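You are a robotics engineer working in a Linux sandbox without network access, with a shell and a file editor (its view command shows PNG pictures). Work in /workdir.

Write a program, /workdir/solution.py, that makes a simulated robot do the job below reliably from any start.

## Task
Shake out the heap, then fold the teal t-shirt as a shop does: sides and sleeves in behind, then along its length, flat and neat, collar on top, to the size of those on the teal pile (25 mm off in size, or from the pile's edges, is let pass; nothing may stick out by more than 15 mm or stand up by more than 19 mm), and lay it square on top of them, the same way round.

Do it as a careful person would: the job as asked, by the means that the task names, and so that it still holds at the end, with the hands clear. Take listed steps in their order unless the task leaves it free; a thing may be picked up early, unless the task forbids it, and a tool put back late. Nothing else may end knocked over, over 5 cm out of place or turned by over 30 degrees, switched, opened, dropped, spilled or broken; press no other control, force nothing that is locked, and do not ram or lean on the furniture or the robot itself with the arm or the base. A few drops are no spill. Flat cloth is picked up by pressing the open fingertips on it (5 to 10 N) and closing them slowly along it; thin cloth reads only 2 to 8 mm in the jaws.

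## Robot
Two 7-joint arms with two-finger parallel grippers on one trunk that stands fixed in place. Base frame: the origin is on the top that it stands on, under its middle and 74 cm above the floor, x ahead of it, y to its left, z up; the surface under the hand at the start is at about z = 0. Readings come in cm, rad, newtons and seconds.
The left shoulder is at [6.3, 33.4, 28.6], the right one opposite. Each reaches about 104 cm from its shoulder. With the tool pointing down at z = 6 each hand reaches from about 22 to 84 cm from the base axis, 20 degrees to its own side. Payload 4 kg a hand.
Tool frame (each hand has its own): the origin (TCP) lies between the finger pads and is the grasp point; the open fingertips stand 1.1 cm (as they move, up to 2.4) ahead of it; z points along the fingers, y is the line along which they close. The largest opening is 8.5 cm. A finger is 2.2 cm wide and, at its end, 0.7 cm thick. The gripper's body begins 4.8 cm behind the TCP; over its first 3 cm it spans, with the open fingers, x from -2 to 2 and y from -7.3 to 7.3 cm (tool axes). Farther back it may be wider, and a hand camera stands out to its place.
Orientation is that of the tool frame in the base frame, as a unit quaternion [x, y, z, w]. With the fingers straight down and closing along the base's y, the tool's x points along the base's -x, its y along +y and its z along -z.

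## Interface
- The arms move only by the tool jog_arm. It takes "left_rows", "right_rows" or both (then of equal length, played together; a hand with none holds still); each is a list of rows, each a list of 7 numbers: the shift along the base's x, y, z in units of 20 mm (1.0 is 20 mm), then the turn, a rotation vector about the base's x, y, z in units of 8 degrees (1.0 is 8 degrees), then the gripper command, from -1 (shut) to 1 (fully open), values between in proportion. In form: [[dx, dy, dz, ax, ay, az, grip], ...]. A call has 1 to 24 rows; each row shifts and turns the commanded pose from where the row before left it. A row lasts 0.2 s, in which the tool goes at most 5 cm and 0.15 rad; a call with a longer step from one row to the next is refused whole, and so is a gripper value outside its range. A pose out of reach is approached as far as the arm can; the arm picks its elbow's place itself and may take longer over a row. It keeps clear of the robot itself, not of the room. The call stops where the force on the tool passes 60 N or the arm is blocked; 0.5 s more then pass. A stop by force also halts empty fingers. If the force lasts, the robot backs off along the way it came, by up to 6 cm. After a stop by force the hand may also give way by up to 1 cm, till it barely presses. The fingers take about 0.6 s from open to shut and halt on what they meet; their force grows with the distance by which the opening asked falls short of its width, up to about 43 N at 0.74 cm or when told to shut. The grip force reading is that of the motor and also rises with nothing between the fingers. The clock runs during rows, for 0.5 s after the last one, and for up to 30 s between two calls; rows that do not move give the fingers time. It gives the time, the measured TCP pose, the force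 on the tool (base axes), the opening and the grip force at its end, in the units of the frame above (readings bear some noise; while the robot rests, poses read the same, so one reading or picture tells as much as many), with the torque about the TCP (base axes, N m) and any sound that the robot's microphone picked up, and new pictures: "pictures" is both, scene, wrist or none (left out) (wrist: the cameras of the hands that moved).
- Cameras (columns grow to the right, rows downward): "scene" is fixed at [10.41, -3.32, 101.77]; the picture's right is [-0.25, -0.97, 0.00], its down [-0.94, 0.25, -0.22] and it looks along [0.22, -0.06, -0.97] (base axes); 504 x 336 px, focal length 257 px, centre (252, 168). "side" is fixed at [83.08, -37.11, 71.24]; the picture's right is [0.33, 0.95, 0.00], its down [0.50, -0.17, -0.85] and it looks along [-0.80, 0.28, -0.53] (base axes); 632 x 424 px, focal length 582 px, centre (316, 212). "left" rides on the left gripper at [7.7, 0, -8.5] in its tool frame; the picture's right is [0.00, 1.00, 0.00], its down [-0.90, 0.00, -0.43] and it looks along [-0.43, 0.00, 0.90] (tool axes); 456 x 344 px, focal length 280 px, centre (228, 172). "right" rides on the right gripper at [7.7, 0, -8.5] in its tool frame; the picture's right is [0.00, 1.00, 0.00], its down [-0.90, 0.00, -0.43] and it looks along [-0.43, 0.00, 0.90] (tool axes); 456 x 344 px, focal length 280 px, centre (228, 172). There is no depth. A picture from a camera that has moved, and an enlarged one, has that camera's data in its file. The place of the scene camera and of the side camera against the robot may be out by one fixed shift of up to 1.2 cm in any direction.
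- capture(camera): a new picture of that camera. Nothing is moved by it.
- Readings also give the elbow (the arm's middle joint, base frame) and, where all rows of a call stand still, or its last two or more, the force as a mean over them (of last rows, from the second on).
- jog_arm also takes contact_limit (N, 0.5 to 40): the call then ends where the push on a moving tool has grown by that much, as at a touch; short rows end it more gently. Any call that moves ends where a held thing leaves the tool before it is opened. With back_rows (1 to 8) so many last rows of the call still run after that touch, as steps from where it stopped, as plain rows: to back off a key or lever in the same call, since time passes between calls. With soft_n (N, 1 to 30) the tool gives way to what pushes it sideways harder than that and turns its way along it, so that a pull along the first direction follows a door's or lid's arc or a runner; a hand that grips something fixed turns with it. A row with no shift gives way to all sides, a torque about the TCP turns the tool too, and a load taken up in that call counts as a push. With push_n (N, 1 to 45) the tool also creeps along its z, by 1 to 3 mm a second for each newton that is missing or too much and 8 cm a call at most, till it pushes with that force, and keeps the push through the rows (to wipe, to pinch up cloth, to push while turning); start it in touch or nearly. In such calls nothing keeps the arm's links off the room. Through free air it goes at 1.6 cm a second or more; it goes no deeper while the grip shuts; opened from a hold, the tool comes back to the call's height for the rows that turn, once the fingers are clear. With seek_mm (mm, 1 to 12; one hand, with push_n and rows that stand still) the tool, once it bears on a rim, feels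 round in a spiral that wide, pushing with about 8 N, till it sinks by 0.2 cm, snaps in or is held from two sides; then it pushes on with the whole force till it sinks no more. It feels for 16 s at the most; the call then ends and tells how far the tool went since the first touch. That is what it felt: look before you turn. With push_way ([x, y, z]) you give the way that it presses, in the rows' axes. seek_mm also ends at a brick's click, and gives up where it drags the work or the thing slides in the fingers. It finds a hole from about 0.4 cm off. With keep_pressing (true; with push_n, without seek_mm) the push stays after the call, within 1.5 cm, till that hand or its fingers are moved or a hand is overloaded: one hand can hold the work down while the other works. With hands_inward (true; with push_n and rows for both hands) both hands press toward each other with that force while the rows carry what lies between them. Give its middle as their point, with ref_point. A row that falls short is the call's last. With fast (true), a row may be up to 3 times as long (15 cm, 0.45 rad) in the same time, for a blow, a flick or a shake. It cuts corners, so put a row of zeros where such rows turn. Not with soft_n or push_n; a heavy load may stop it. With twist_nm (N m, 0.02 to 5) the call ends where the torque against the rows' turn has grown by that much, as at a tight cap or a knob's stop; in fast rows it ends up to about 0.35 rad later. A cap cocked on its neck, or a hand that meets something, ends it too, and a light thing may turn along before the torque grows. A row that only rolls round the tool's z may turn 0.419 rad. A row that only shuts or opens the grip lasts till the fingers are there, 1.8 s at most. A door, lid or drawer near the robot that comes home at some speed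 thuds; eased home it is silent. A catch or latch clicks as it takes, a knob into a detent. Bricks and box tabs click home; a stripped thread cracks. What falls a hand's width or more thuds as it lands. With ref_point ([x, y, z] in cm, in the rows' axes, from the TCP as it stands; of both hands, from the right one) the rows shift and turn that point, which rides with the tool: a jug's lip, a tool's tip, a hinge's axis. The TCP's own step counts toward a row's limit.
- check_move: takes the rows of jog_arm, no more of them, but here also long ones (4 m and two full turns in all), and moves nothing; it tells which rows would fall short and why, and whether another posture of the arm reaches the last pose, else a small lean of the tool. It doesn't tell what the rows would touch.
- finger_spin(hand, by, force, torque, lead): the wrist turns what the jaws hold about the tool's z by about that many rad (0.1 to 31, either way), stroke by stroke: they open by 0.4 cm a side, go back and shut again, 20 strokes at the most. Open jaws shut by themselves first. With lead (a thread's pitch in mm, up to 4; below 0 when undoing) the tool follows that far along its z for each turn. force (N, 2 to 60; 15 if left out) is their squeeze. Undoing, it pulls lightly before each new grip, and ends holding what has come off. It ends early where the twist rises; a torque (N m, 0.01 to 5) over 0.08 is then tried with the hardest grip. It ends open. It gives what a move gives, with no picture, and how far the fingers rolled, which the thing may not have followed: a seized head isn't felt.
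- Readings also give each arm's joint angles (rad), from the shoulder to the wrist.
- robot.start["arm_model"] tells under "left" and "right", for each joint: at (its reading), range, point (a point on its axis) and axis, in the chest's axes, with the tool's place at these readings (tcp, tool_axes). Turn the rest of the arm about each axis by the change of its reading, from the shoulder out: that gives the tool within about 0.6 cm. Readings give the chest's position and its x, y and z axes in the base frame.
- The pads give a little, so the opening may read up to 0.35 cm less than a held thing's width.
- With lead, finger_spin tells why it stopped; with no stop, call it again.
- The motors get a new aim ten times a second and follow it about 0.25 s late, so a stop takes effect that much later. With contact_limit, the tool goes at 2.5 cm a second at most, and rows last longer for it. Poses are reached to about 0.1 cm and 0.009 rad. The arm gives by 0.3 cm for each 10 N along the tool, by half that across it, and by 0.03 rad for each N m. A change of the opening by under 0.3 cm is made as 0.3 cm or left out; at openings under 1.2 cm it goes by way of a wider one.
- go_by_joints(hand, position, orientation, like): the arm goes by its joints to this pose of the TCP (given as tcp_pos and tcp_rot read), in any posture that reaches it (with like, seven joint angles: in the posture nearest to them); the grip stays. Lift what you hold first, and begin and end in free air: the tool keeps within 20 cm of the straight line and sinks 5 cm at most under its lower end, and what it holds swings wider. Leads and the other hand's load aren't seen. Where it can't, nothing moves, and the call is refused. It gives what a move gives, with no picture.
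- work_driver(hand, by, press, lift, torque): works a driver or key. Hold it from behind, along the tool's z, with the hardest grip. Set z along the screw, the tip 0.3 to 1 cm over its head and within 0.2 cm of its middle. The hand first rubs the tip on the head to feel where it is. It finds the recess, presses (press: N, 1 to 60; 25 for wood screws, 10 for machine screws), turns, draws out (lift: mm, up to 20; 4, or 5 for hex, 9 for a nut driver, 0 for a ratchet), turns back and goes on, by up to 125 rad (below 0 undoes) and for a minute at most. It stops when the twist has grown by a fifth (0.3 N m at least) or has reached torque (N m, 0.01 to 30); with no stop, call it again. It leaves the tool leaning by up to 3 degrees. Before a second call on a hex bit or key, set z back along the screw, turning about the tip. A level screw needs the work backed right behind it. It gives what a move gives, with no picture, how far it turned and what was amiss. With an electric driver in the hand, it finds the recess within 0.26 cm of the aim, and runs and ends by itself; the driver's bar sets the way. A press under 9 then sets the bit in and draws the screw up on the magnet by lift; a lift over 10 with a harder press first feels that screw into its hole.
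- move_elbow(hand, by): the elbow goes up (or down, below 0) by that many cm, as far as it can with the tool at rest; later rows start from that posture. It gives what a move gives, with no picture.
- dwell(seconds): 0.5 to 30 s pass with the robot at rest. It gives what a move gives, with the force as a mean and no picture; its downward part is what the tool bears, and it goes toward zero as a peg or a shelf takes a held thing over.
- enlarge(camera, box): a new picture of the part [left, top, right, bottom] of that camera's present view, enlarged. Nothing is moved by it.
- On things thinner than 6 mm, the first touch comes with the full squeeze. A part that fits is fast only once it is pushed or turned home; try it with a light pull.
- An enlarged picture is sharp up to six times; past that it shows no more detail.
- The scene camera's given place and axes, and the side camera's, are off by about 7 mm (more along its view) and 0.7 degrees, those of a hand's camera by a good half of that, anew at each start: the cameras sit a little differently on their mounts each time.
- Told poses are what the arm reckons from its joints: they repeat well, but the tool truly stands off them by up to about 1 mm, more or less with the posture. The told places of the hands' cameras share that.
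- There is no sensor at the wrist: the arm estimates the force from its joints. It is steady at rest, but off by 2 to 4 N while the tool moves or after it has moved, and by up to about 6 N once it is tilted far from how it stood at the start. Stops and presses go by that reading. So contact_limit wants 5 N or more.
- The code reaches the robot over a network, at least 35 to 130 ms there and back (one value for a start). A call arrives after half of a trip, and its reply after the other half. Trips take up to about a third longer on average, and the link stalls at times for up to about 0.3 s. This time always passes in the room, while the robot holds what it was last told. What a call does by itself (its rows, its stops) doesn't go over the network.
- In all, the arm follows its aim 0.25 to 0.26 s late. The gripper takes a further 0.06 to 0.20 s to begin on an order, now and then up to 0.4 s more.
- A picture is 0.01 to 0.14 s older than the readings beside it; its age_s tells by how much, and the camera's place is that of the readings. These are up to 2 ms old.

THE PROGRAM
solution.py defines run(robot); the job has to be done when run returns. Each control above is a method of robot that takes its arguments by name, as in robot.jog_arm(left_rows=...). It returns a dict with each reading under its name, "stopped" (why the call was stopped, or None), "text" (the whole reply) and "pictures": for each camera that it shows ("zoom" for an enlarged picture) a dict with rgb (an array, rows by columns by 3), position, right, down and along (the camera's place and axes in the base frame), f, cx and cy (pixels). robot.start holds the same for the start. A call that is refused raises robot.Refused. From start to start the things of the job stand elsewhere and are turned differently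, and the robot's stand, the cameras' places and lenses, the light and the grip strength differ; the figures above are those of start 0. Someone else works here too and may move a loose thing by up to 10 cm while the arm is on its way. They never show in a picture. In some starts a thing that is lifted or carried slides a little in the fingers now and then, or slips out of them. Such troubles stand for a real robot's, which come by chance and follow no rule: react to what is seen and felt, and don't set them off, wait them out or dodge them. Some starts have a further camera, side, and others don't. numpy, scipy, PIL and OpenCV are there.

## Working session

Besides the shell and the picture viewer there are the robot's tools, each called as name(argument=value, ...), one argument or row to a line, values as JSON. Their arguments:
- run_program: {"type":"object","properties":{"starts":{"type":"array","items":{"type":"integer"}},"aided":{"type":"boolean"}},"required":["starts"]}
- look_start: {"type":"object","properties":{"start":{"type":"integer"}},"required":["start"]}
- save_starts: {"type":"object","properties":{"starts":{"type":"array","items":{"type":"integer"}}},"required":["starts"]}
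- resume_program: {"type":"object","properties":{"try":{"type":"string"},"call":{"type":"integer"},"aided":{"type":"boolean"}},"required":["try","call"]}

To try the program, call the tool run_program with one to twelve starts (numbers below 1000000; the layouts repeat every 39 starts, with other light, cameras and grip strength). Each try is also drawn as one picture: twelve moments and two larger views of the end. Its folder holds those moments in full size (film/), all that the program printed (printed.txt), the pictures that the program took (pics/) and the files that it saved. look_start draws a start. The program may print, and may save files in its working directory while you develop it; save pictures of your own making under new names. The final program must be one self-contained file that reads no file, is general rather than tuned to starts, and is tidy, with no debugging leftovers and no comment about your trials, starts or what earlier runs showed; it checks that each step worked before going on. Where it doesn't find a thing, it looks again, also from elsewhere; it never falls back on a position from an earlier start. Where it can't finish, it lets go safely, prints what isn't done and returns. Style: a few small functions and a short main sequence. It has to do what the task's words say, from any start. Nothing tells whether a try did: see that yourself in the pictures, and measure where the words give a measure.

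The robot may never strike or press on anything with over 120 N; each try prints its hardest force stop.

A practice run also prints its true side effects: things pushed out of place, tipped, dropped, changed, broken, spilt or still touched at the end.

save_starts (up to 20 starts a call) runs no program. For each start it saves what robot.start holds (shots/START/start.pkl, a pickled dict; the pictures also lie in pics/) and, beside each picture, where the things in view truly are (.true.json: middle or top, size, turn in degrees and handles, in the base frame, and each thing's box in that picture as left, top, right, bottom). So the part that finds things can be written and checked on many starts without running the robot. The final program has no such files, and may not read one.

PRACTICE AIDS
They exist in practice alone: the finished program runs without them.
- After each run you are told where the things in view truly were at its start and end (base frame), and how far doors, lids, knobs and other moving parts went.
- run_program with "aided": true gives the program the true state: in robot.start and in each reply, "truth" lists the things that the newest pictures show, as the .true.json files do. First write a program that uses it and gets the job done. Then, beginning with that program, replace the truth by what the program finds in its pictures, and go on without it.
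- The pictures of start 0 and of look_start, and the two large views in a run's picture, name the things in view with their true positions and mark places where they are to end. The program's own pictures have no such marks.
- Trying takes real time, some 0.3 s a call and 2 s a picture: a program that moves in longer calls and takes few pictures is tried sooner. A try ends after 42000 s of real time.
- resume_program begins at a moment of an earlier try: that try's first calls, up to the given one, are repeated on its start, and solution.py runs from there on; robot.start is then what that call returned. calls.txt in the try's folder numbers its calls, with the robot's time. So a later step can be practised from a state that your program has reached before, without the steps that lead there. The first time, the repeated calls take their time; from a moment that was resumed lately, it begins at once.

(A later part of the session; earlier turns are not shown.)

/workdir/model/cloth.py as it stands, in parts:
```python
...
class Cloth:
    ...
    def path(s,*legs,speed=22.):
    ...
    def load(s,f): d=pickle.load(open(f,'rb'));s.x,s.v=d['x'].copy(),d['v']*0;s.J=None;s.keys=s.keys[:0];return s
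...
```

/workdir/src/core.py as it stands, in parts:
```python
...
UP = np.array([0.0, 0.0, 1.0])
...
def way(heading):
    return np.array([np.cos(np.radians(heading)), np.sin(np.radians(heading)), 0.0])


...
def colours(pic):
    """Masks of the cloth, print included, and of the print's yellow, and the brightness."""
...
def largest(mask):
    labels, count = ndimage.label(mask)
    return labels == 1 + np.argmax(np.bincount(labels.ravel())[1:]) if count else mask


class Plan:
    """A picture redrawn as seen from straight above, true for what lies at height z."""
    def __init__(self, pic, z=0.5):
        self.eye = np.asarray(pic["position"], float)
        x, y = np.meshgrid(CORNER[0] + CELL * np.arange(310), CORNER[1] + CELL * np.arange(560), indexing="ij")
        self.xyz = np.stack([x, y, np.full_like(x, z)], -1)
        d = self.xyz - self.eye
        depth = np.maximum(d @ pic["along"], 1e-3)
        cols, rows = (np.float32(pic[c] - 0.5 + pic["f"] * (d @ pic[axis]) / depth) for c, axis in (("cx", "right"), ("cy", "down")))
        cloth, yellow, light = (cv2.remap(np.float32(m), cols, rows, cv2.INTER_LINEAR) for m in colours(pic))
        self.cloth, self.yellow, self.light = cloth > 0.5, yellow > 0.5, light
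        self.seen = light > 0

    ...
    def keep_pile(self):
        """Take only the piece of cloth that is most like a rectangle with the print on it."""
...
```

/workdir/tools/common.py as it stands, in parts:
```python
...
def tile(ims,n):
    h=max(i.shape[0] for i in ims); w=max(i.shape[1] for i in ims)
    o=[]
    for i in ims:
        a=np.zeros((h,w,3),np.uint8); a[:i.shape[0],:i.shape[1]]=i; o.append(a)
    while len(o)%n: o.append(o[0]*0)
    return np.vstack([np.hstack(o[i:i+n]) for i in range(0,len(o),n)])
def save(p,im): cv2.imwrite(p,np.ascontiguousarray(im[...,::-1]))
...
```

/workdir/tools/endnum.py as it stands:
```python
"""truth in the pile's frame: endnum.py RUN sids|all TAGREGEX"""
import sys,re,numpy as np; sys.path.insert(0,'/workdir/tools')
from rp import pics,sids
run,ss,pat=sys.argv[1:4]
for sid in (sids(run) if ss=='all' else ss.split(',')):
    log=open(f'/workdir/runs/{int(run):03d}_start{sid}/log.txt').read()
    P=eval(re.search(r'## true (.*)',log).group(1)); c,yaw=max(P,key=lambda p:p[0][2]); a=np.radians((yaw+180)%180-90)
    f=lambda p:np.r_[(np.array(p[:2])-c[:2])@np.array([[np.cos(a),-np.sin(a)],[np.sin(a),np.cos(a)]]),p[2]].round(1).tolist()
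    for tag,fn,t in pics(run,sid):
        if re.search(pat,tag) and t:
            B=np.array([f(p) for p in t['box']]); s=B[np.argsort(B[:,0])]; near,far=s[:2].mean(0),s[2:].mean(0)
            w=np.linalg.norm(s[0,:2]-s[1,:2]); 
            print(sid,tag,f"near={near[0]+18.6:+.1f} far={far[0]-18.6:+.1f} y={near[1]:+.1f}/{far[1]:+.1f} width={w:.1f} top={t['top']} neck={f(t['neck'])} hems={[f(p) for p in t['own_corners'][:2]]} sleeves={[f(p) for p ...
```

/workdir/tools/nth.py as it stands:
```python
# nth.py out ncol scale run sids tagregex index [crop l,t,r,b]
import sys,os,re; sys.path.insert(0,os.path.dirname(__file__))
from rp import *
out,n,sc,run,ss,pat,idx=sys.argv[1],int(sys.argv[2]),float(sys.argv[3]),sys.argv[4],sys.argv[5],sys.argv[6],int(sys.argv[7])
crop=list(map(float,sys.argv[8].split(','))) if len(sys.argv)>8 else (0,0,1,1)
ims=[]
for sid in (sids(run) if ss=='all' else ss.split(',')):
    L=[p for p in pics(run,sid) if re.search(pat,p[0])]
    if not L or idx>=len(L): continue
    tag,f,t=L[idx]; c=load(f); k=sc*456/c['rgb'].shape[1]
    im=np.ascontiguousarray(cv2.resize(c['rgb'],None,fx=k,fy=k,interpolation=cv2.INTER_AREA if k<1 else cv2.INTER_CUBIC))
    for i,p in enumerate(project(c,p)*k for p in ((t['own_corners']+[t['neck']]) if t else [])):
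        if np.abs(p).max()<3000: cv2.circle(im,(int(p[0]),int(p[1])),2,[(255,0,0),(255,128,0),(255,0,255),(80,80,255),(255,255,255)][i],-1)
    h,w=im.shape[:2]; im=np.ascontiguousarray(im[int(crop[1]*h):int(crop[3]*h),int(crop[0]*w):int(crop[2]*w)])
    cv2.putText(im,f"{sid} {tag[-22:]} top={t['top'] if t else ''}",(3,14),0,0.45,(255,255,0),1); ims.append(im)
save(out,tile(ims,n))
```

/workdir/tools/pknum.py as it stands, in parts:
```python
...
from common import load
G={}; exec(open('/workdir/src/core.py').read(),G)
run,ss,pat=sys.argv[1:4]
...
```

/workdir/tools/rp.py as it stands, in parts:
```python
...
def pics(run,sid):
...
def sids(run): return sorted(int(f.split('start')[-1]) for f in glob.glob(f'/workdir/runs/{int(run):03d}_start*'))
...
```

View /workdir/view/a.png

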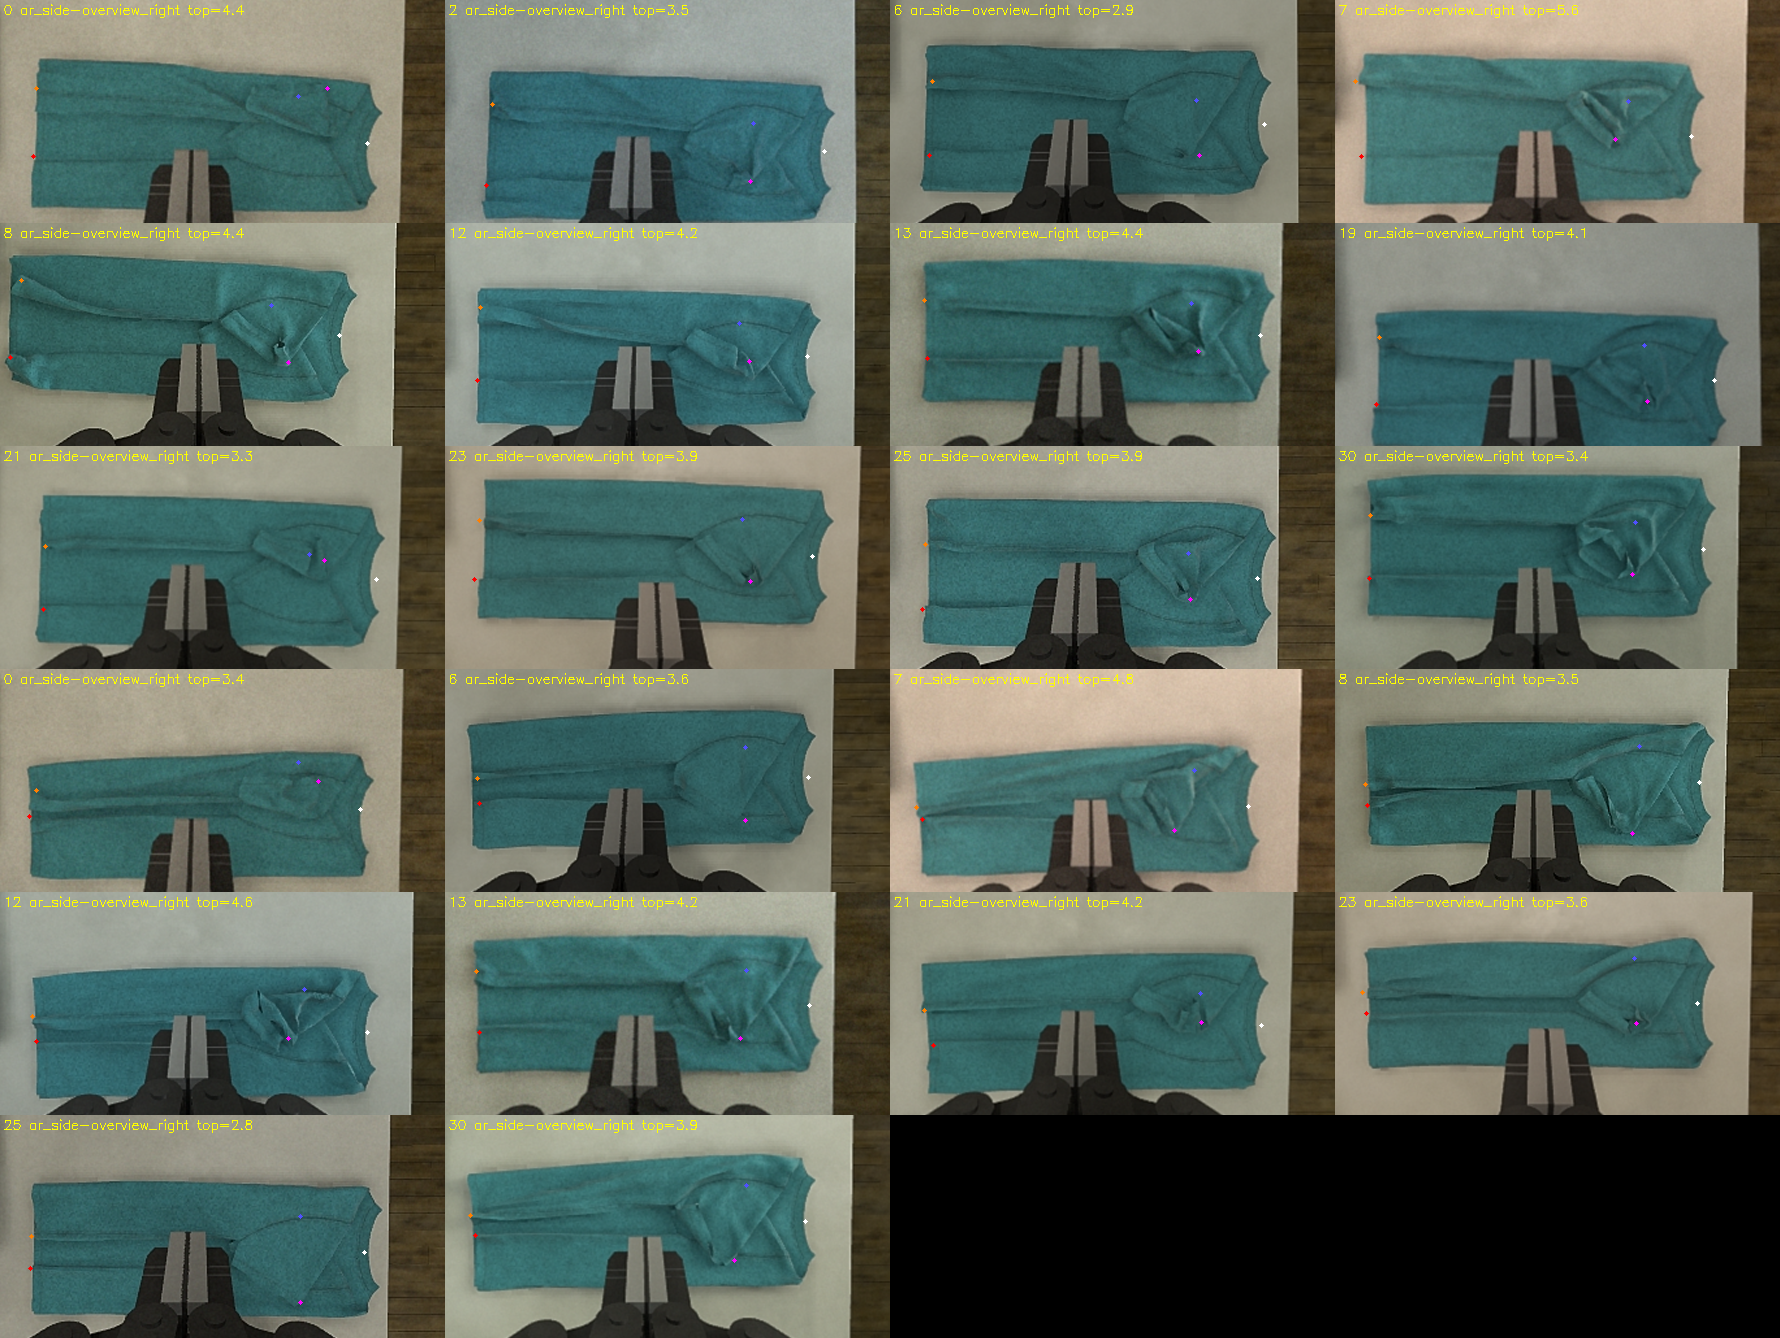

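```bash
cd /workdir && for r in 017 018; do for d in runs/${r}_start*; do echo "$d $(awk '/^## half/{f=1} /^## strip/{f=0} f' $d/log.txt | grep "^## took\|^## regrip\|release/move" | sed 's/.*t=[0-9.]* real=[0-9]*//; s/F\[[^]]*\]//g' | tr '\n' ' ' | cut -c1-230)"; done; done; python tools/nth.py view/a.png 4 1.3 18 all 'draw_over_edge-overview' -1 0.17,0.1,0.92,0.8
```

```text
runs/017_start0 ## took widths=[20.0, 20.0] forces=[43.1, 42.9]  | [42.11, -3.21, 22.12]  w4.0/0.2 | [36.68, -56.07, 22.11]  w4.0/0.2  
runs/017_start12 ## regrip opening=0.5 ## regrip opening=1.0 ## took widths=[36.0, 23.0] forces=[35.4, 35.6]  | [42.16, 4.69, 22.99]  w4.04/0.0 | [33.02, -44.73, 22.99]  w4.04/0.0  
runs/017_start13 ## took widths=[24.0, 24.0] forces=[23.2, 31.2]  | [46.66, -5.53, 22.02]  w4.04/0.1 | [35.23, -54.54, 21.91]  w4.04/0.1  
runs/017_start19 ## regrip opening=0.5 ## took widths=[32.0, 21.0] forces=[30.9, 30.6]  | [36.85, 14.0, 20.8]  w3.04/0.1 | [25.61, -36.23, 20.86]  w3.0/0.0  
runs/017_start2 ## took widths=[24.0, 24.0] forces=[23.2, 29.8]  | [42.75, 12.22, 22.31]  w4.05/0.0 | [30.78, -36.04, 22.01]  w4.05/0.2  
runs/017_start21 ## took widths=[28.0, 19.0] forces=[39.8, 39.6]  | [37.61, -8.42, 19.69]  w2.48/0.2 | [31.06, -60.5, 19.67]  w2.48/0.0  
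runs/017_start23 ## regrip opening=0.5 ## took widths=[24.0, 20.0] forces=[25.2, 26.2]  | [43.68, -7.88, 20.78]  w3.04/0.1 | [31.4, -56.98, 20.58]  w3.0/0.0  
runs/017_start25 ## took widths=[21.0, 21.0] forces=[21.3, 24.5]  | [37.68, 7.91, 19.46]  w2.49/0.2 | [26.92, -41.93, 19.61]  w2.53/0.1  
runs/017_start30 ## took widths=[32.0, 20.0] forces=[35.9, 37.5]  | [43.58, 2.63, 19.53]  w2.52/0.0 | [32.31, -45.82, 19.68]  w2.52/0.0  
runs/017_start6 ## regrip opening=0.5 ## took widths=[28.0, 24.0] forces=[34.6, 34.9]  | [42.79, 13.87, 20.57]  w2.97/0.0 | [31.85, -34.71, 20.69]  w3.04/0.2  
runs/017_start7 ## regrip opening=0.5 ## took widths=[24.0, 19.0] forces=[30.7, 30.8]  | [40.45, 5.62, 20.79]  w3.05/0.0 | [28.55, -42.8, 20.86]  w3.0/0.0  
runs/017_start8 ## regrip opening=0.5 ## took widths=[40.0, 23.0] forces=[24.8, 20.0]  | [46.48, 14.59, 22.93]  w4.03/0.1 | [33.9, -33.72, 22.84]  w4.03/0.1  
runs/018_start0 ## took widths=[28.0, 28.0] forces=[42.6, 42.0]  | [30.15, -1.9, 20.26]  w2.68/0.1 | [29.68, -53.29, 20.04]  w2.68/0.0  
runs/018_start12 ## took widths=[33.0, 20.0] forces=[35.7, 35.5]  | [31.72, 5.37, 20.27]  w2.68/0.1 | [25.92, -42.58, 20.11]  w2.68/0.1  
runs/018_start13 ## took widths=[24.0, 20.0] forces=[36.0, 36.1]  | [37.93, -4.23, 20.07]  w2.76/0.1 | [29.05, -52.29, 20.02]  w2.72/0.0  
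runs/018_start19 
runs/018_start2 ## took widths=[27.0, 24.0] forces=[29.4, 25.3] 
runs/018_start21 ## took widths=[25.0, 19.0] forces=[39.8, 39.7]  | [32.41, -6.11, 20.15]  w2.73/0.1 | [28.65, -56.79, 20.06]  w2.67/0.1  
runs/018_start23 ## took widths=[36.0, 20.0] forces=[26.2, 26.8]  | [36.92, -5.65, 20.03]  w2.76/0.1 | [29.82, -55.14, 19.99]  w2.72/0.1  
runs/018_start25 ## regrip opening=0.5 ## took widths=[25.0, 25.0] forces=[25.7, 25.8]  | [31.99, 8.72, 20.0]  w2.75/0.0 | [23.14, -39.84, 19.85]  w2.72/0.0  
runs/018_start30 ## took widths=[24.0, 24.0] forces=[33.8, 37.7]  | [36.7, 5.13, 20.12]  w2.72/0.1 | [30.52, -42.17, 20.13]  w2.75/0.0  
runs/018_start6 ## regrip opening=0.5 ## took widths=[35.0, 24.0] forces=[34.7, 30.4]  | [34.46, 12.48, 20.04]  w2.76/0.0 | [29.24, -36.44, 19.89]  w2.73/0.0  
runs/018_start7 ## regrip opening=0.5 ## regrip opening=1.0 ## took widths=[36.0, 19.0] forces=[31.0, 30.6]  | [29.47, 5.66, 20.13]  w2.71/0.1 | [25.22, -41.49, 20.12]  w2.69/0.0  
runs/018_start8 ## regrip opening=0.5 ## took widths=[23.0, 32.0] forces=[24.5, 23.7]  | [33.62, 10.64, 20.07]  w2.75/0.0 | [28.38, -38.09, 19.92]  w2.68/0.0  
```

View /workdir/view/a.png

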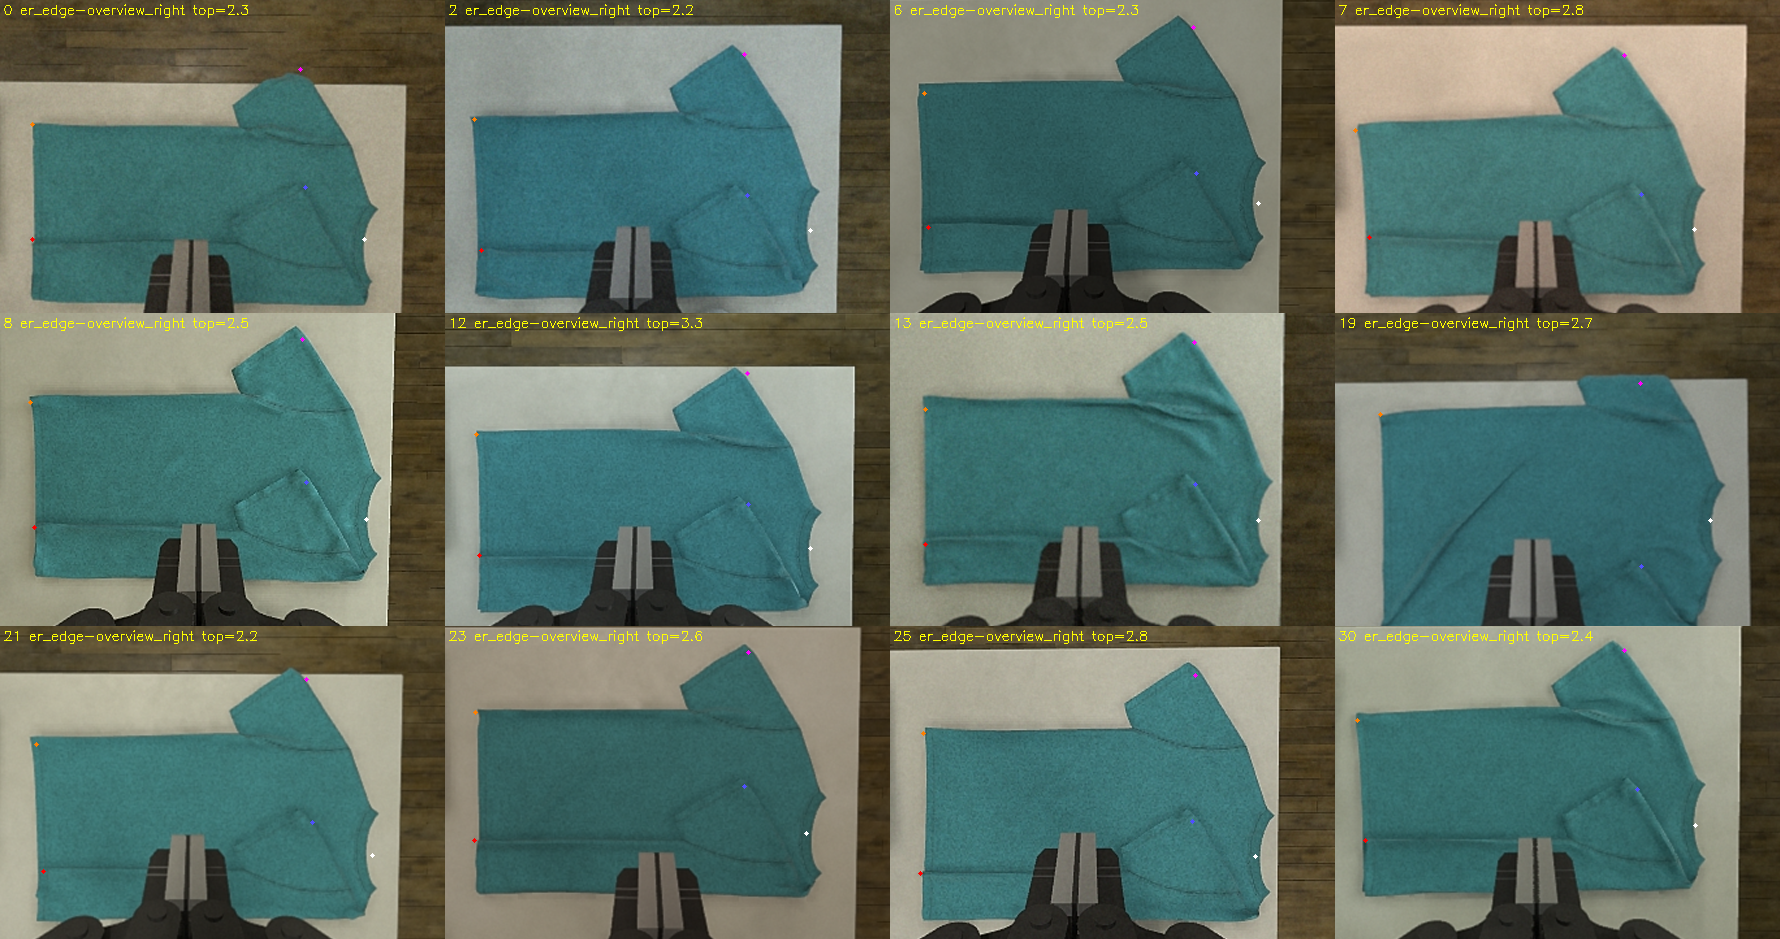

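```bash
cd /workdir && python - <<'E'
import sys,glob,re,json,numpy as np
sys.path.insert(0,'tools')
from rp import pics,sids
for run in range(9,19):
    for sid in sids(run):
        try:
            log=open(f'runs/{run:03d}_start{sid}/log.txt').read()
        except: continue
        T={}
        for f in glob.glob(f'shots/{sid}/pics/*.true.json'):
            for t in json.load(open(f))['things']:
                if t['name']=='teal t-shirt': T['s']=t
                elif t['name'].startswith('folded') and t['centre'][2]>2: T['p']=t
        m=re.search(r'## true (.*)',log)
        dp=None
        if m and 'p' in T and eval(m.group(1)):
            c,y=max(eval(m.group(1)),key=lambda p:p[0][2]); dp=np.linalg.norm(np.subtract(c[:2],T['p']['centre'][:2]))
        ds=[]
        for tag,f,t in pics(run,sid):
            if t and re.search('lift_heap',tag) and 's' in T: ds.append(round(float(np.linalg.norm(np.subtract(t['neck'],T['s']['neck']))),1))
        if (dp or 0)>0.5 or max(ds+[0])>1: print(run,sid,dp,ds)
E
grep -h "left the tool" runs/*/log.txt | cut -c1-200
```

```text
12 8 None [0.0, 0.0, 10.3, 10.3]
12 13 0.0 [0.0, 0.0, 9.3, 9.3]
12 25 None [0.0, 0.0, 5.2, 5.2]
  !! call 30 stopped in row 15 (left hand): the held thing left the tool; the commanded pose is now the measured one
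[s1] call=32 t=80.9 real=1835 STOP stopped in row 15 (left hand): the held thing left the tool; the commanded pose is now the measured one
  !! call 49 stopped in row 4 (right hand): the held thing left the tool; the commanded pose is now the measured one
  !! call 68 stopped in row 3 (right hand): the held thing left the tool; the commanded pose is now the measured one
[up] call=70 t=185.2 real=2711 STOP stopped in row 3 (right hand): the held thing left the tool; the commanded pose is now the measured one
  !! call 76 stopped in row 11 (right hand): the held thing left the tool; the commanded pose is now the measured one
[up] call=78 t=217.8 real=3095 STOP stopped in row 11 (right hand): the held thing left the tool; the commanded pose is now the measured one
56 fold_sides/stretch t=144.3 real=1746 | [47.92, -8.57, 57.53] F[-0.1, -0.2, -0.9] w0.0/32.2 | [47.81, -72.63, 57.55] F[0.4, 0.3, -2.7] w0.37/39.8 STOP stopped in row 8 (left hand): the held thing le
21 lift_heap/move t=62.2 real=450 | [46.86, -5.43, 92.19] F[0.5, 4.5, 2.4] w0.0/17.4 | [58.01, -39.94, 27.04] F[0.5, 2.0, 0.6] w8.53/0.1 STOP stopped in row 24 (left hand): the held thing left the too
TROUBLE stopped in row 24 (left hand): the held thing left the tool; the commanded pose is now the measured one
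100 lay_on_pile/move t=235.0 real=3231 | [48.77, 29.1, 66.34] F[-0.3, -0.2, -0.5] w0.72/21.1 | [44.91, 18.58, 66.4] F[-1.7, -2.2, -4.3] w0.0/20.3 STOP stopped in row 6 (right hand): the held thing lef
TROUBLE stopped in row 6 (right hand): the held thing left the tool; the commanded pose is now the measured one
39 take_near_side/stretch t=113.0 real=2017 | [44.01, -3.7, 60.47] F[0.1, 0.1, 0.1] w0.28/26.8 | [43.96, -65.73, 58.74] F[2.1, 0.1, 0.5] w0.0/21.7 STOP stopped in row 9 (right hand): the held thing le
116 slide_beside_pile/move t=280.2 real=3690 | [46.18, 2.56, 11.01] F[0.0, 0.2, 1.6] w8.52/0.1 | [33.05, -18.6, 11.08] F[0.3, 0.8, -0.3] w8.48/0.1 STOP stopped in row 3 (left hand): the held thing lef
TROUBLE stopped in row 3 (left hand): the held thing left the tool; the commanded pose is now the measured one
112 slide_beside_pile/move t=287.6 real=3750 | [51.46, 10.32, 11.02] F[-0.3, 2.0, 0.7] w8.52/0.0 | [39.2, -11.5, 10.96] F[0.0, -0.8, 0.0] w8.52/0.0 STOP stopped in row 3 (left hand): the held thing le
TROUBLE stopped in row 3 (left hand): the held thing left the tool; the commanded pose is now the measured one
128 slide_beside_pile/move t=343.1 real=4549 | [54.73, 6.6, 10.86] F[0.7, 1.2, -0.6] w8.52/0.0 | [38.36, -12.26, 10.94] F[1.0, 0.4, 0.4] w8.52/0.2 STOP stopped in row 3 (left hand): the held thing lef
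TROUBLE stopped in row 3 (left hand): the held thing left the tool; the commanded pose is now the measured one
116 slide_beside_pile/move t=308.0 real=4260 | [59.43, 15.29, 10.93] F[0.8, 1.2, -0.7] w8.48/0.0 | [46.42, -5.77, 10.97] F[0.3, -1.5, -0.8] w8.51/0.0 STOP stopped in row 3 (left hand): the held thing 
TROUBLE stopped in row 3 (left hand): the held thing left the tool; the commanded pose is now the measured one
115 lay_on_pile/take_corners/take/pinch t=287.4 real=3505 | [55.47, -3.36, 2.38] F[-0.1, 2.0, 1.5] w2.33/0.4 | [29.07, -2.18, 3.18] F[0.7, 0.2, 4.9] w2.17/1.8 STOP stopped in row 7 (left hand): the he
TROUBLE stopped in row 7 (left hand): the held thing left the tool; the commanded pose is now the measured one
```

```bash
cd /workdir && for d in runs/018_start*; do echo "$d $(awk '/^## strip/{f=1} /^## packet/{f=0} f' $d/log.txt | grep "^## took\|^## regrip\|^## corner\|^## collar" | sed 's/## //' | tr '\n' ' ' | cut -c1-330)"; done; grep -h "pat_down" runs/018_start6/log.txt | cut -c1-200; grep -h "^## pile" runs/018_start*/log.txt; tail -1 runs/018_start6/calls.txt; grep -h "real=" runs/018_start6/log.txt | awk '{split($2,a,"/"); split($4,b,"="); split($3,c,"="); if(a[1]!=p){print p, t, r; p=a[1]} r=b[2]; t=c[2]} END{print p,t,r}'
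```

```text
runs/018_start0 corner hand=left corner=[12.6, 1.3, 0.0] corner hand=right corner=[35.5, 1.4, 0.0] regrip opening=0.5 regrip opening=1.0 took widths=[32.0, 36.0] forces=[42.7, 42.3] collar neck=[33.1, -28.7, 0.0] heading=78.16 score=0.83 yellow=0.0 
runs/018_start12 corner hand=left corner=[13.6, 7.8, 0.0] corner hand=right corner=[38.3, 8.3, 0.0] regrip opening=0.5 took widths=[23.0, 20.0] forces=[35.7, 35.5] collar neck=[36.4, -24.1, 0.0] heading=80.75 score=0.9 yellow=0.0 
runs/018_start13 corner hand=left corner=[18.8, -1.6, 0.0] corner hand=right corner=[44.9, -1.3, 0.0] took widths=[28.0, 24.0] forces=[30.5, 34.8] collar neck=[38.4, -33.0, 0.0] heading=83.11 score=0.84 yellow=0.0 
runs/018_start19 
runs/018_start2 
runs/018_start21 corner hand=left corner=[14.1, -4.4, 0.0] corner hand=right corner=[40.2, -3.1, 0.0] took widths=[37.0, 25.0] forces=[35.7, 39.1] collar neck=[35.9, -33.6, 0.0] heading=80.61 score=0.83 yellow=0.0 
runs/018_start23 corner hand=left corner=[20.2, -2.8, 0.0] corner hand=right corner=[43.7, -2.8, 0.0] regrip opening=0.5 took widths=[68.0, 32.0] forces=[19.0, 26.2] collar neck=[38.1, -32.7, 0.0] heading=83.67 score=0.85 yellow=0.0 
runs/018_start25 corner hand=left corner=[15.5, 12.5, 0.0] corner hand=right corner=[41.4, 12.5, 0.0] regrip opening=0.5 took widths=[47.0, 25.0] forces=[17.1, 26.3] collar neck=[36.9, -24.7, 0.0] heading=80.46 score=0.88 yellow=0.0 
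runs/018_start30 corner hand=left corner=[19.7, 7.6, 0.0] corner hand=right corner=[43.0, 8.7, 0.0] regrip opening=0.5 took widths=[15.0, 24.0] forces=[37.9, 37.8] took widths=[24.0, 24.0] forces=[36.9, 37.6] collar neck=[39.4, -24.5, 0.0] heading=83.56 score=0.9 yellow=0.0 
runs/018_start6 corner hand=left corner=[18.9, 15.2, 0.0] corner hand=right corner=[43.6, 15.9, 0.0] took widths=[28.0, 28.0] forces=[34.4, 35.1] collar neck=[38.6, -24.7, 0.0] heading=81.23 score=0.86 yellow=0.0 
runs/018_start7 corner hand=left corner=[14.0, 7.6, 0.0] corner hand=right corner=[36.3, 9.2, 0.0] regrip opening=0.5 took widths=[29.0, 77.0] forces=[30.5, 16.9] collar neck=[37.3, -21.8, 0.0] heading=82.03 score=0.79 yellow=0.0 
runs/018_start8 corner hand=left corner=[19.9, 13.0, 0.0] corner hand=right corner=[43.7, 13.4, 0.0] regrip opening=0.5 took widths=[40.0, 20.0] forces=[25.3, 25.1] collar neck=[37.1, -25.0, 0.0] heading=81.3 score=0.84 yellow=0.0 
130 pat_down/move t=328.8 real=4034 | [44.22, 50.89, 20.13] F[1.9, 1.6, 0.8] w8.5/0.1 | [44.56, 27.65, 20.38] F[0.3, 1.5, -0.6] w8.5/0.1 
131 pat_down/move t=335.1 real=4104 | [58.93, 51.58, 12.14] F[1.8, 0.0, 0.1] w8.5/0.1 | [59.49, 28.14, 11.99] F[1.7, -0.1, 1.7] w8.5/0.1 
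132 pat_down/move t=340.6 real=4150 | [67.81, 49.01, 12.13] F[1.3, 1.0, 0.7] w8.5/0.1 | [68.27, 31.0, 12.01] F[2.6, 0.1, 1.6] w8.5/0.0 
133 pat_down/move t=342.0 real=4152 | [67.86, 48.97, 22.22] F[0.5, 0.0, 0.1] w8.5/0.1 | [68.26, 30.99, 22.19] F[0.9, -1.4, 2.3] w8.5/0.1 
## pile pile={middle=[36.7, 24.6, 0.0] heading=0.0 length=35.1 width=28.2 top=3.86 far=57.0 hem_y=1.6}
## pile pile={middle=[40.8, 31.6, 0.0] heading=4.09 length=35.18 width=28.15 top=3.85 far=63.0 hem_y=8.62}
## pile pile={middle=[49.6, 22.0, 0.0] heading=6.2 length=35.59 width=28.55 top=3.87 far=71.7 hem_y=-0.95}
## pile pile={middle=[42.3, 40.8, 0.0] heading=2.79 length=34.87 width=28.03 top=3.87 far=62.7 hem_y=15.83}
## pile pile={middle=[46.4, 39.7, 0.0] heading=3.81 length=35.08 width=28.12 top=3.82 far=67.2 hem_y=14.66}
## pile pile={middle=[39.2, 20.1, 0.0] heading=-4.09 length=35.03 width=28.04 top=3.88 far=62.1 hem_y=-2.93}
## pile pile={middle=[51.2, 20.4, 0.0] heading=1.64 length=35.34 width=28.29 top=3.63 far=73.2 hem_y=-2.55}
## pile pile={middle=[43.7, 35.7, 0.0] heading=-0.0 length=35.1 width=28.2 top=3.83 far=67.5 hem_y=12.7}
## pile pile={middle=[49.0, 30.0, 0.0] heading=-8.3 length=35.66 width=28.63 top=3.87 far=72.9 hem_y=7.01}
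## pile pile={middle=[51.8, 39.6, 0.0] heading=1.36 length=35.48 width=28.3 top=3.87 far=72.0 hem_y=14.59}
## pile pile={middle=[45.0, 31.0, 0.0] heading=5.19 length=35.01 width=27.89 top=3.83 far=67.2 hem_y=7.99}
## pile pile={middle=[49.9, 36.6, 0.0] heading=0.0 length=35.1 width=28.2 top=3.67 far=72.6 hem_y=13.6}
142 356.1 s jog_arm
  
go 14.5 11
find_pile 29.3 24
lift_heap 67.8 551
catch_lowest 83.5 850
lay_diagonal 99.9 1242
take_shoulder 116.6 1553
draw_over_edge 140.8 1797
take_far_line 153.1 1951
draw_over_edge 176.6 2196
take_far_line 203.1 2647
draw_over_edge 226.4 2893
fold_far_side 259.2 3250
fold_length 284.8 3491
lay_on_pile 317.4 4025
inspect 324.6 4031
pat_down 342.0 4152
inspect 356.1 4163
```

```bash
cd /workdir && cat > /tmp/proto.py <<'E'
import sys,re,time; sys.path.insert(0,'/workdir/tools')
from common import *; import rp
exec(open('/workdir/src/core.py').read())
def lookup(pic, image, xyz):
    d = xyz - pic["position"]
    depth = np.maximum(d @ pic["along"], 1e-3)
    cols, rows = (np.float32(pic[c] - 0.5 + pic["f"] * (d @ pic[axis]) / depth) for c, axis in (("cx", "right"), ("cy", "down")))
    return cv2.remap(np.float32(image), cols, rows, cv2.INTER_LINEAR)
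def grain(pic):
    g = np.log(np.asarray(pic["rgb"], np.float32).sum(2) + 10)
    g = cv2.GaussianBlur(g, (0, 0), 0.7) - cv2.GaussianBlur(g, (0, 0), 2.5)
    return g / (np.sqrt(cv2.GaussianBlur(g * g, (0, 0), 3)) + 1e-4)
U,W=np.meshgrid(np.arange(-24,24.1,.25),np.arange(-20,20.1,.25),indexing='ij')
def relief(pics,pile,win):
    xy=pile.middle+U[...,None]*way(pile.heading)+W[...,None]*way(pile.heading+90)
    G=[grain(p) for p in pics]; zs=np.arange(-1,11,.15)
    S=np.array([cv2.GaussianBlur(np.prod([lookup(p,g,xy+z*UP) for p,g in zip(pics,G)],0),(0,0),win) for z in zs])
    S=ndimage.gaussian_filter1d(S,1.3,axis=0)
    Z=ndimage.median_filter(zs[S.argmax(0)],7); q=S.max(0)
    P=xy+Z[...,None]*UP; C=[colours(p) for p in pics]
    cloth=np.all([lookup(p,c[0],P)>.5 for p,c in zip(pics,C)],0); yel=lookup(pics[0],C[0][1],P)>.5
    return Z,q,cloth,yel
ims=[]
for run in (17,18):
  for sid in rp.sids(run):
    P={t:(f,tr) for t,f,tr in rp.pics(run,sid)}
    tag='pat' if 'pat1_left' in P else 'end'
    if tag+'1_left' not in P: continue
    log=open(f'/workdir/runs/{run:03d}_start{sid}/log.txt').read()
    m=re.search(r'## pile pile=\{middle=(\[.*?\]) heading=(\S+) length=(\S+) width=(\S+) top=(\S+)',log)
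    pile=SimpleNamespace(middle=np.array(eval(m.group(1))),heading=float(m.group(2)),length=float(m.group(3)),width=float(m.group(4)),top=float(m.group(5)))
    f0=[f for t,f,tr in rp.pics(run,sid) if t.startswith('find_pile')][-1]; pl=Plan(load(f0),pile.top).keep_pile(); Y=(pl.xyz[pl.yellow]-pile.middle)@np.array([way(pile.heading),way(pile.heading+90)]).T
    def pose(Y):
        c=np.cov(Y.T); return np.r_[Y.mean(0),np.degrees(0.5*np.arctan2(-2*c[0,1],c[1,1]-c[0,0]))]
    cams=[load(P[tag+f'{i}_left'][0]) for i in (0,1)]; t0=time.time()
    Z,q,cloth,yel=relief(cams,pile,3.5)
    out=(abs(U)>pile.length/2+.8)|(abs(W)>pile.width/2+.8)
    shirt=largest(ndimage.binary_opening(ndimage.binary_fill_holes(cloth&((Z>pile.top+.7)|out)),iterations=2))
    y=pose(np.c_[U[yel],W[yel]])
    rows=(U[:,0]>-11)&(U[:,0]<14); cols=abs(W[0])<9
    L=np.where(shirt,W,-99)[rows].max(1); R=np.where(shirt,W,99)[rows].min(1); F=np.where(shirt,U,-99)[:,cols].max(0)
    bump=lambda e:(e-np.polyval(np.polyfit(np.arange(len(e)),e,1),np.arange(len(e)))).max()
    zz=Z[ndimage.binary_erosion(shirt,iterations=3)&(q>.25)]
    print(run,sid,tag,'pileprint',pose(Y).round(1),'shift',(y-pose(Y)).round(1),f'L {L.min():.1f}..{L.max():.1f} b{bump(L):.1f} R {R.min():.1f}..{R.max():.1f} b{bump(-R):.1f} F {F.min():.1f}..{F.max():.1f} z',np.percentile(zz,[50,99.5]).round(1),P[tag+'0_left'][1]['top'],f'q {np.median(q[shirt]):.2f}',round(time.time()-t0,1))
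    a=cv2.applyColorMap(np.uint8(np.clip((Z-2)/7,0,1)*255),cv2.COLORMAP_TURBO)[...,::-1].copy(); a[~cloth]=0; a[shirt^ndimage.binary_erosion(shirt)]=255
    xy=pile.middle+U[...,None]*way(pile.heading)+W[...,None]*way(pile.heading+90)+5*UP
    b=np.dstack([lookup(cams[0],cams[0]['rgb'][...,i],xy) for i in range(3)]).astype(np.uint8)
    box=(abs(U)<pile.length/2)&(abs(W)<pile.width/2); e=box^ndimage.binary_erosion(box); b[e]=(255,0,0)
    im=cv2.resize(np.hstack([a[::-1,::-1],b[::-1,::-1]]),None,fx=1.4,fy=1.4); cv2.putText(im,f'{run} {sid}',(3,14),0,.5,(255,255,255),1); ims.append(im)
save('/workdir/view/a.png',tile(ims,4))
E
python /tmp/proto.py; python tools/endnum.py 17 all 'pat0|end0' | cut -c1-110
```

```text
17 0 pat pileprint [ 8.3  1.  -1.3] shift [-5.2 -1.6 -3.4] L 14.2..16.5 b1.0 R -16.2..-13.8 b0.2 F 15.0..16.8 z [6.2 7.1] 7.0 q 0.57 0.2
17 2 pat pileprint [ 8.5  0.9 -3.3] shift [-2.3 -2.3  8.4] L 13.0..16.5 b1.6 R -17.0..-15.0 b0.3 F 16.0..17.5 z [5.9 7.1] 7.7 q 0.63 0.2
17 6 pat pileprint [ 8.7  1.3 -2. ] shift [-5.3 -1.3  1.2] L 14.2..17.5 b1.2 R -16.5..-14.0 b0.5 F 16.5..19.0 z [6.1 7.3] 7.3 q 0.63 0.2
17 7 end pileprint [ 8.3  0.9 -3.8] shift [ 1.3 -1.1 -1.3] L 13.8..19.5 b3.1 R -16.0..-14.2 b0.9 F 20.2..22.0 z [6.1 7.7] 9.7 q 0.53 0.2
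17 13 end pileprint [ 8.6  1.  -2.7] shift [-5.3 -1.1 -0.8] L 13.2..16.8 b2.0 R -17.8..-14.2 b0.7 F 15.0..16.5 z [6.1 7.7] 7.3 q 0.57 0.2
17 23 pat pileprint [ 8.4  1.3 -1.4] shift [-3.3 -1.6  4.3] L 12.5..15.8 b0.6 R -18.2..-14.0 b1.0 F 15.5..17.2 z [5.9 7. ] 7.3 q 0.62 0.2
17 25 pat pileprint [ 8.4  0.5 -3.8] shift [-3.9 -0.8  4.8] L 13.0..16.2 b1.3 R -19.0..-15.0 b1.3 F 16.8..17.5 z [5.9 7.1] 7.2 q 0.62 0.2
17 30 end pileprint [ 8.6  1.1 -2.6] shift [-3.5 -0.6  1.1] L 13.5..16.0 b0.5 R -16.2..-14.8 b0.3 F 17.0..18.0 z [6.4 7.6] 7.4 q 0.64 0.2
18 0 pat pileprint [ 8.3  0.6 -2.4] shift [-1.2 -1.  -2.2] L 12.8..13.5 b0.3 R -13.2..-12.2 b0.5 F 16.8..17.8 z [6.4 7.7] 7.5 q 0.57 0.2
18 6 pat pileprint [ 8.5  0.8 -3.7] shift [ 0.   0.2 -0.2] L 13.8..15.0 b0.9 R -14.8..-12.8 b0.4 F 18.5..19.5 z [6.2 8.5] 8.3 q 0.62 0.2
18 7 pat pileprint [ 8.3  0.9 -3.1] shift [ 0.4 -2.3  7.7] L 12.0..15.5 b0.9 R -16.2..-13.2 b0.8 F 16.0..19.8 z [5.9 7.6] 8.0 q 0.55 0.2
18 8 pat pileprint [ 8.5  1.  -2.3] shift [ 1.6 -0.3 -1.3] L 12.8..13.2 b0.3 R -15.8..-12.2 b0.5 F 19.2..21.8 z [ 6.5 10. ] 8.3 q 0.51 0.2
18 12 pat pileprint [ 8.4  0.5 -4.4] shift [-0.8 -0.8  7.3] L 12.8..15.5 b1.4 R -14.5..-12.5 b1.0 F 18.2..21.0 z [5.9 7.3] 7.6 q 0.48 0.2
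18 13 pat pileprint [ 8.6  0.7 -4. ] shift [ 1.9 -1.2 -4.8] L 12.8..14.5 b0.8 R -14.8..-13.5 b0.6 F 19.2..21.8 z [6.7 8.3] 7.9 q 0.48 0.2
18 21 pat pileprint [ 8.4  0.7 -3.8] shift [-1.1 -0.8  0.9] L 12.8..14.8 b1.3 R -15.2..-13.2 b0.5 F 18.8..19.0 z [6.7 7.9] 8.2 q 0.54 0.2
18 23 pat pileprint [ 8.3  0.9 -1.8] shift [ 2.2 -1.1  1.8] L 12.0..14.2 b0.6 R -15.2..-12.8 b0.5 F 18.0..20.0 z [6.4 7.7] 8.2 q 0.61 0.2
18 25 pat pileprint [ 8.5  0.6 -3.9] shift [-0.3 -0.2  4.6] L 12.2..17.0 b2.2 R -16.2..-13.8 b0.3 F 18.0..19.5 z [6.2 7.4] 7.7 q 0.62 0.2
18 30 pat pileprint [ 8.6  0.7 -4. ] shift [ 1.  -1.4  3.9] L 12.2..13.0 b0.5 R -16.0..-13.5 b1.3 F 17.8..22.0 z [6.4 7.7] 7.9 q 0.63 0.2
0 end0_left near=+0.5 far=-3.5 y=-1.5/+0.3 width=29.2 top=7.6 neck=[-19.6, -1.4, 1.7] hems=[[-14.8, -14.0, 3.5
0 pat0_left near=+0.5 far=-3.4 y=-1.5/+0.5 width=29.2 top=7.0 neck=[-19.5, -1.4, 1.7] hems=[[-14.8, -14.1, 3.4
2 end0_left near=+2.6 far=-1.9 y=-3.0/-0.2 width=28.4 top=8.4 neck=[-17.4, -4.7, 4.1] hems=[[-14.5, -12.6, 5.0
2 pat0_left near=+2.7 far=-1.6 y=-2.9/-0.5 width=28.5 top=7.7 neck=[-17.4, -4.6, 4.1] hems=[[-14.5, -12.8, 4.6
6 end0_left near=+1.6 far=-2.0 y=-0.8/+0.1 width=31.8 top=7.9 neck=[-19.3, -0.8, 1.3] hems=[[-8.5, -13.1, 4.3]
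6 pat0_left near=+1.6 far=-1.8 y=-0.8/+0.2 width=31.8 top=7.3 neck=[-19.3, -0.8, 1.3] hems=[[-8.5, -13.3, 4.2]
7 end0_left near=+9.8 far=+2.8 y=+2.8/-0.1 width=34.7 top=9.7 neck=[-13.2, -0.8, 4.1] hems=[[-7.1, -13.6, 4.2]
13 end0_left near=+0.4 far=-3.3 y=-1.0/-0.5 width=32.4 top=7.3 neck=[-19.6, -0.5, 1.3] hems=[[-11.5, -16.5, 0.
23 end0_left near=+2.6 far=-2.9 y=-1.2/-1.2 width=31.5 top=8.0 neck=[-18.8, -3.7, 3.9] hems=[[-7.8, -14.9, 2.0
23 pat0_left near=+2.3 far=-2.7 y=-1.2/-1.2 width=31.4 top=7.3 neck=[-18.7, -3.7, 4.0] hems=[[-8.5, -14.5, 1.7
25 end0_left near=+1.4 far=-1.1 y=-1.4/+0.6 width=29.3 top=7.5 neck=[-19.2, -2.3, 3.4] hems=[[-9.3, -15.0, 1.5
25 pat0_left near=+1.6 far=-1.1 y=-1.2/+0.6 width=29.3 top=7.2 neck=[-19.2, -2.3, 3.4] hems=[[-9.3, -15.2, 1.2
30 end0_left near=+1.2 far=-1.7 y=-1.2/-0.3 width=29.6 top=7.4 neck=[-19.3, -0.7, 2.7] hems=[[-9.2, -11.9, 5.2
```

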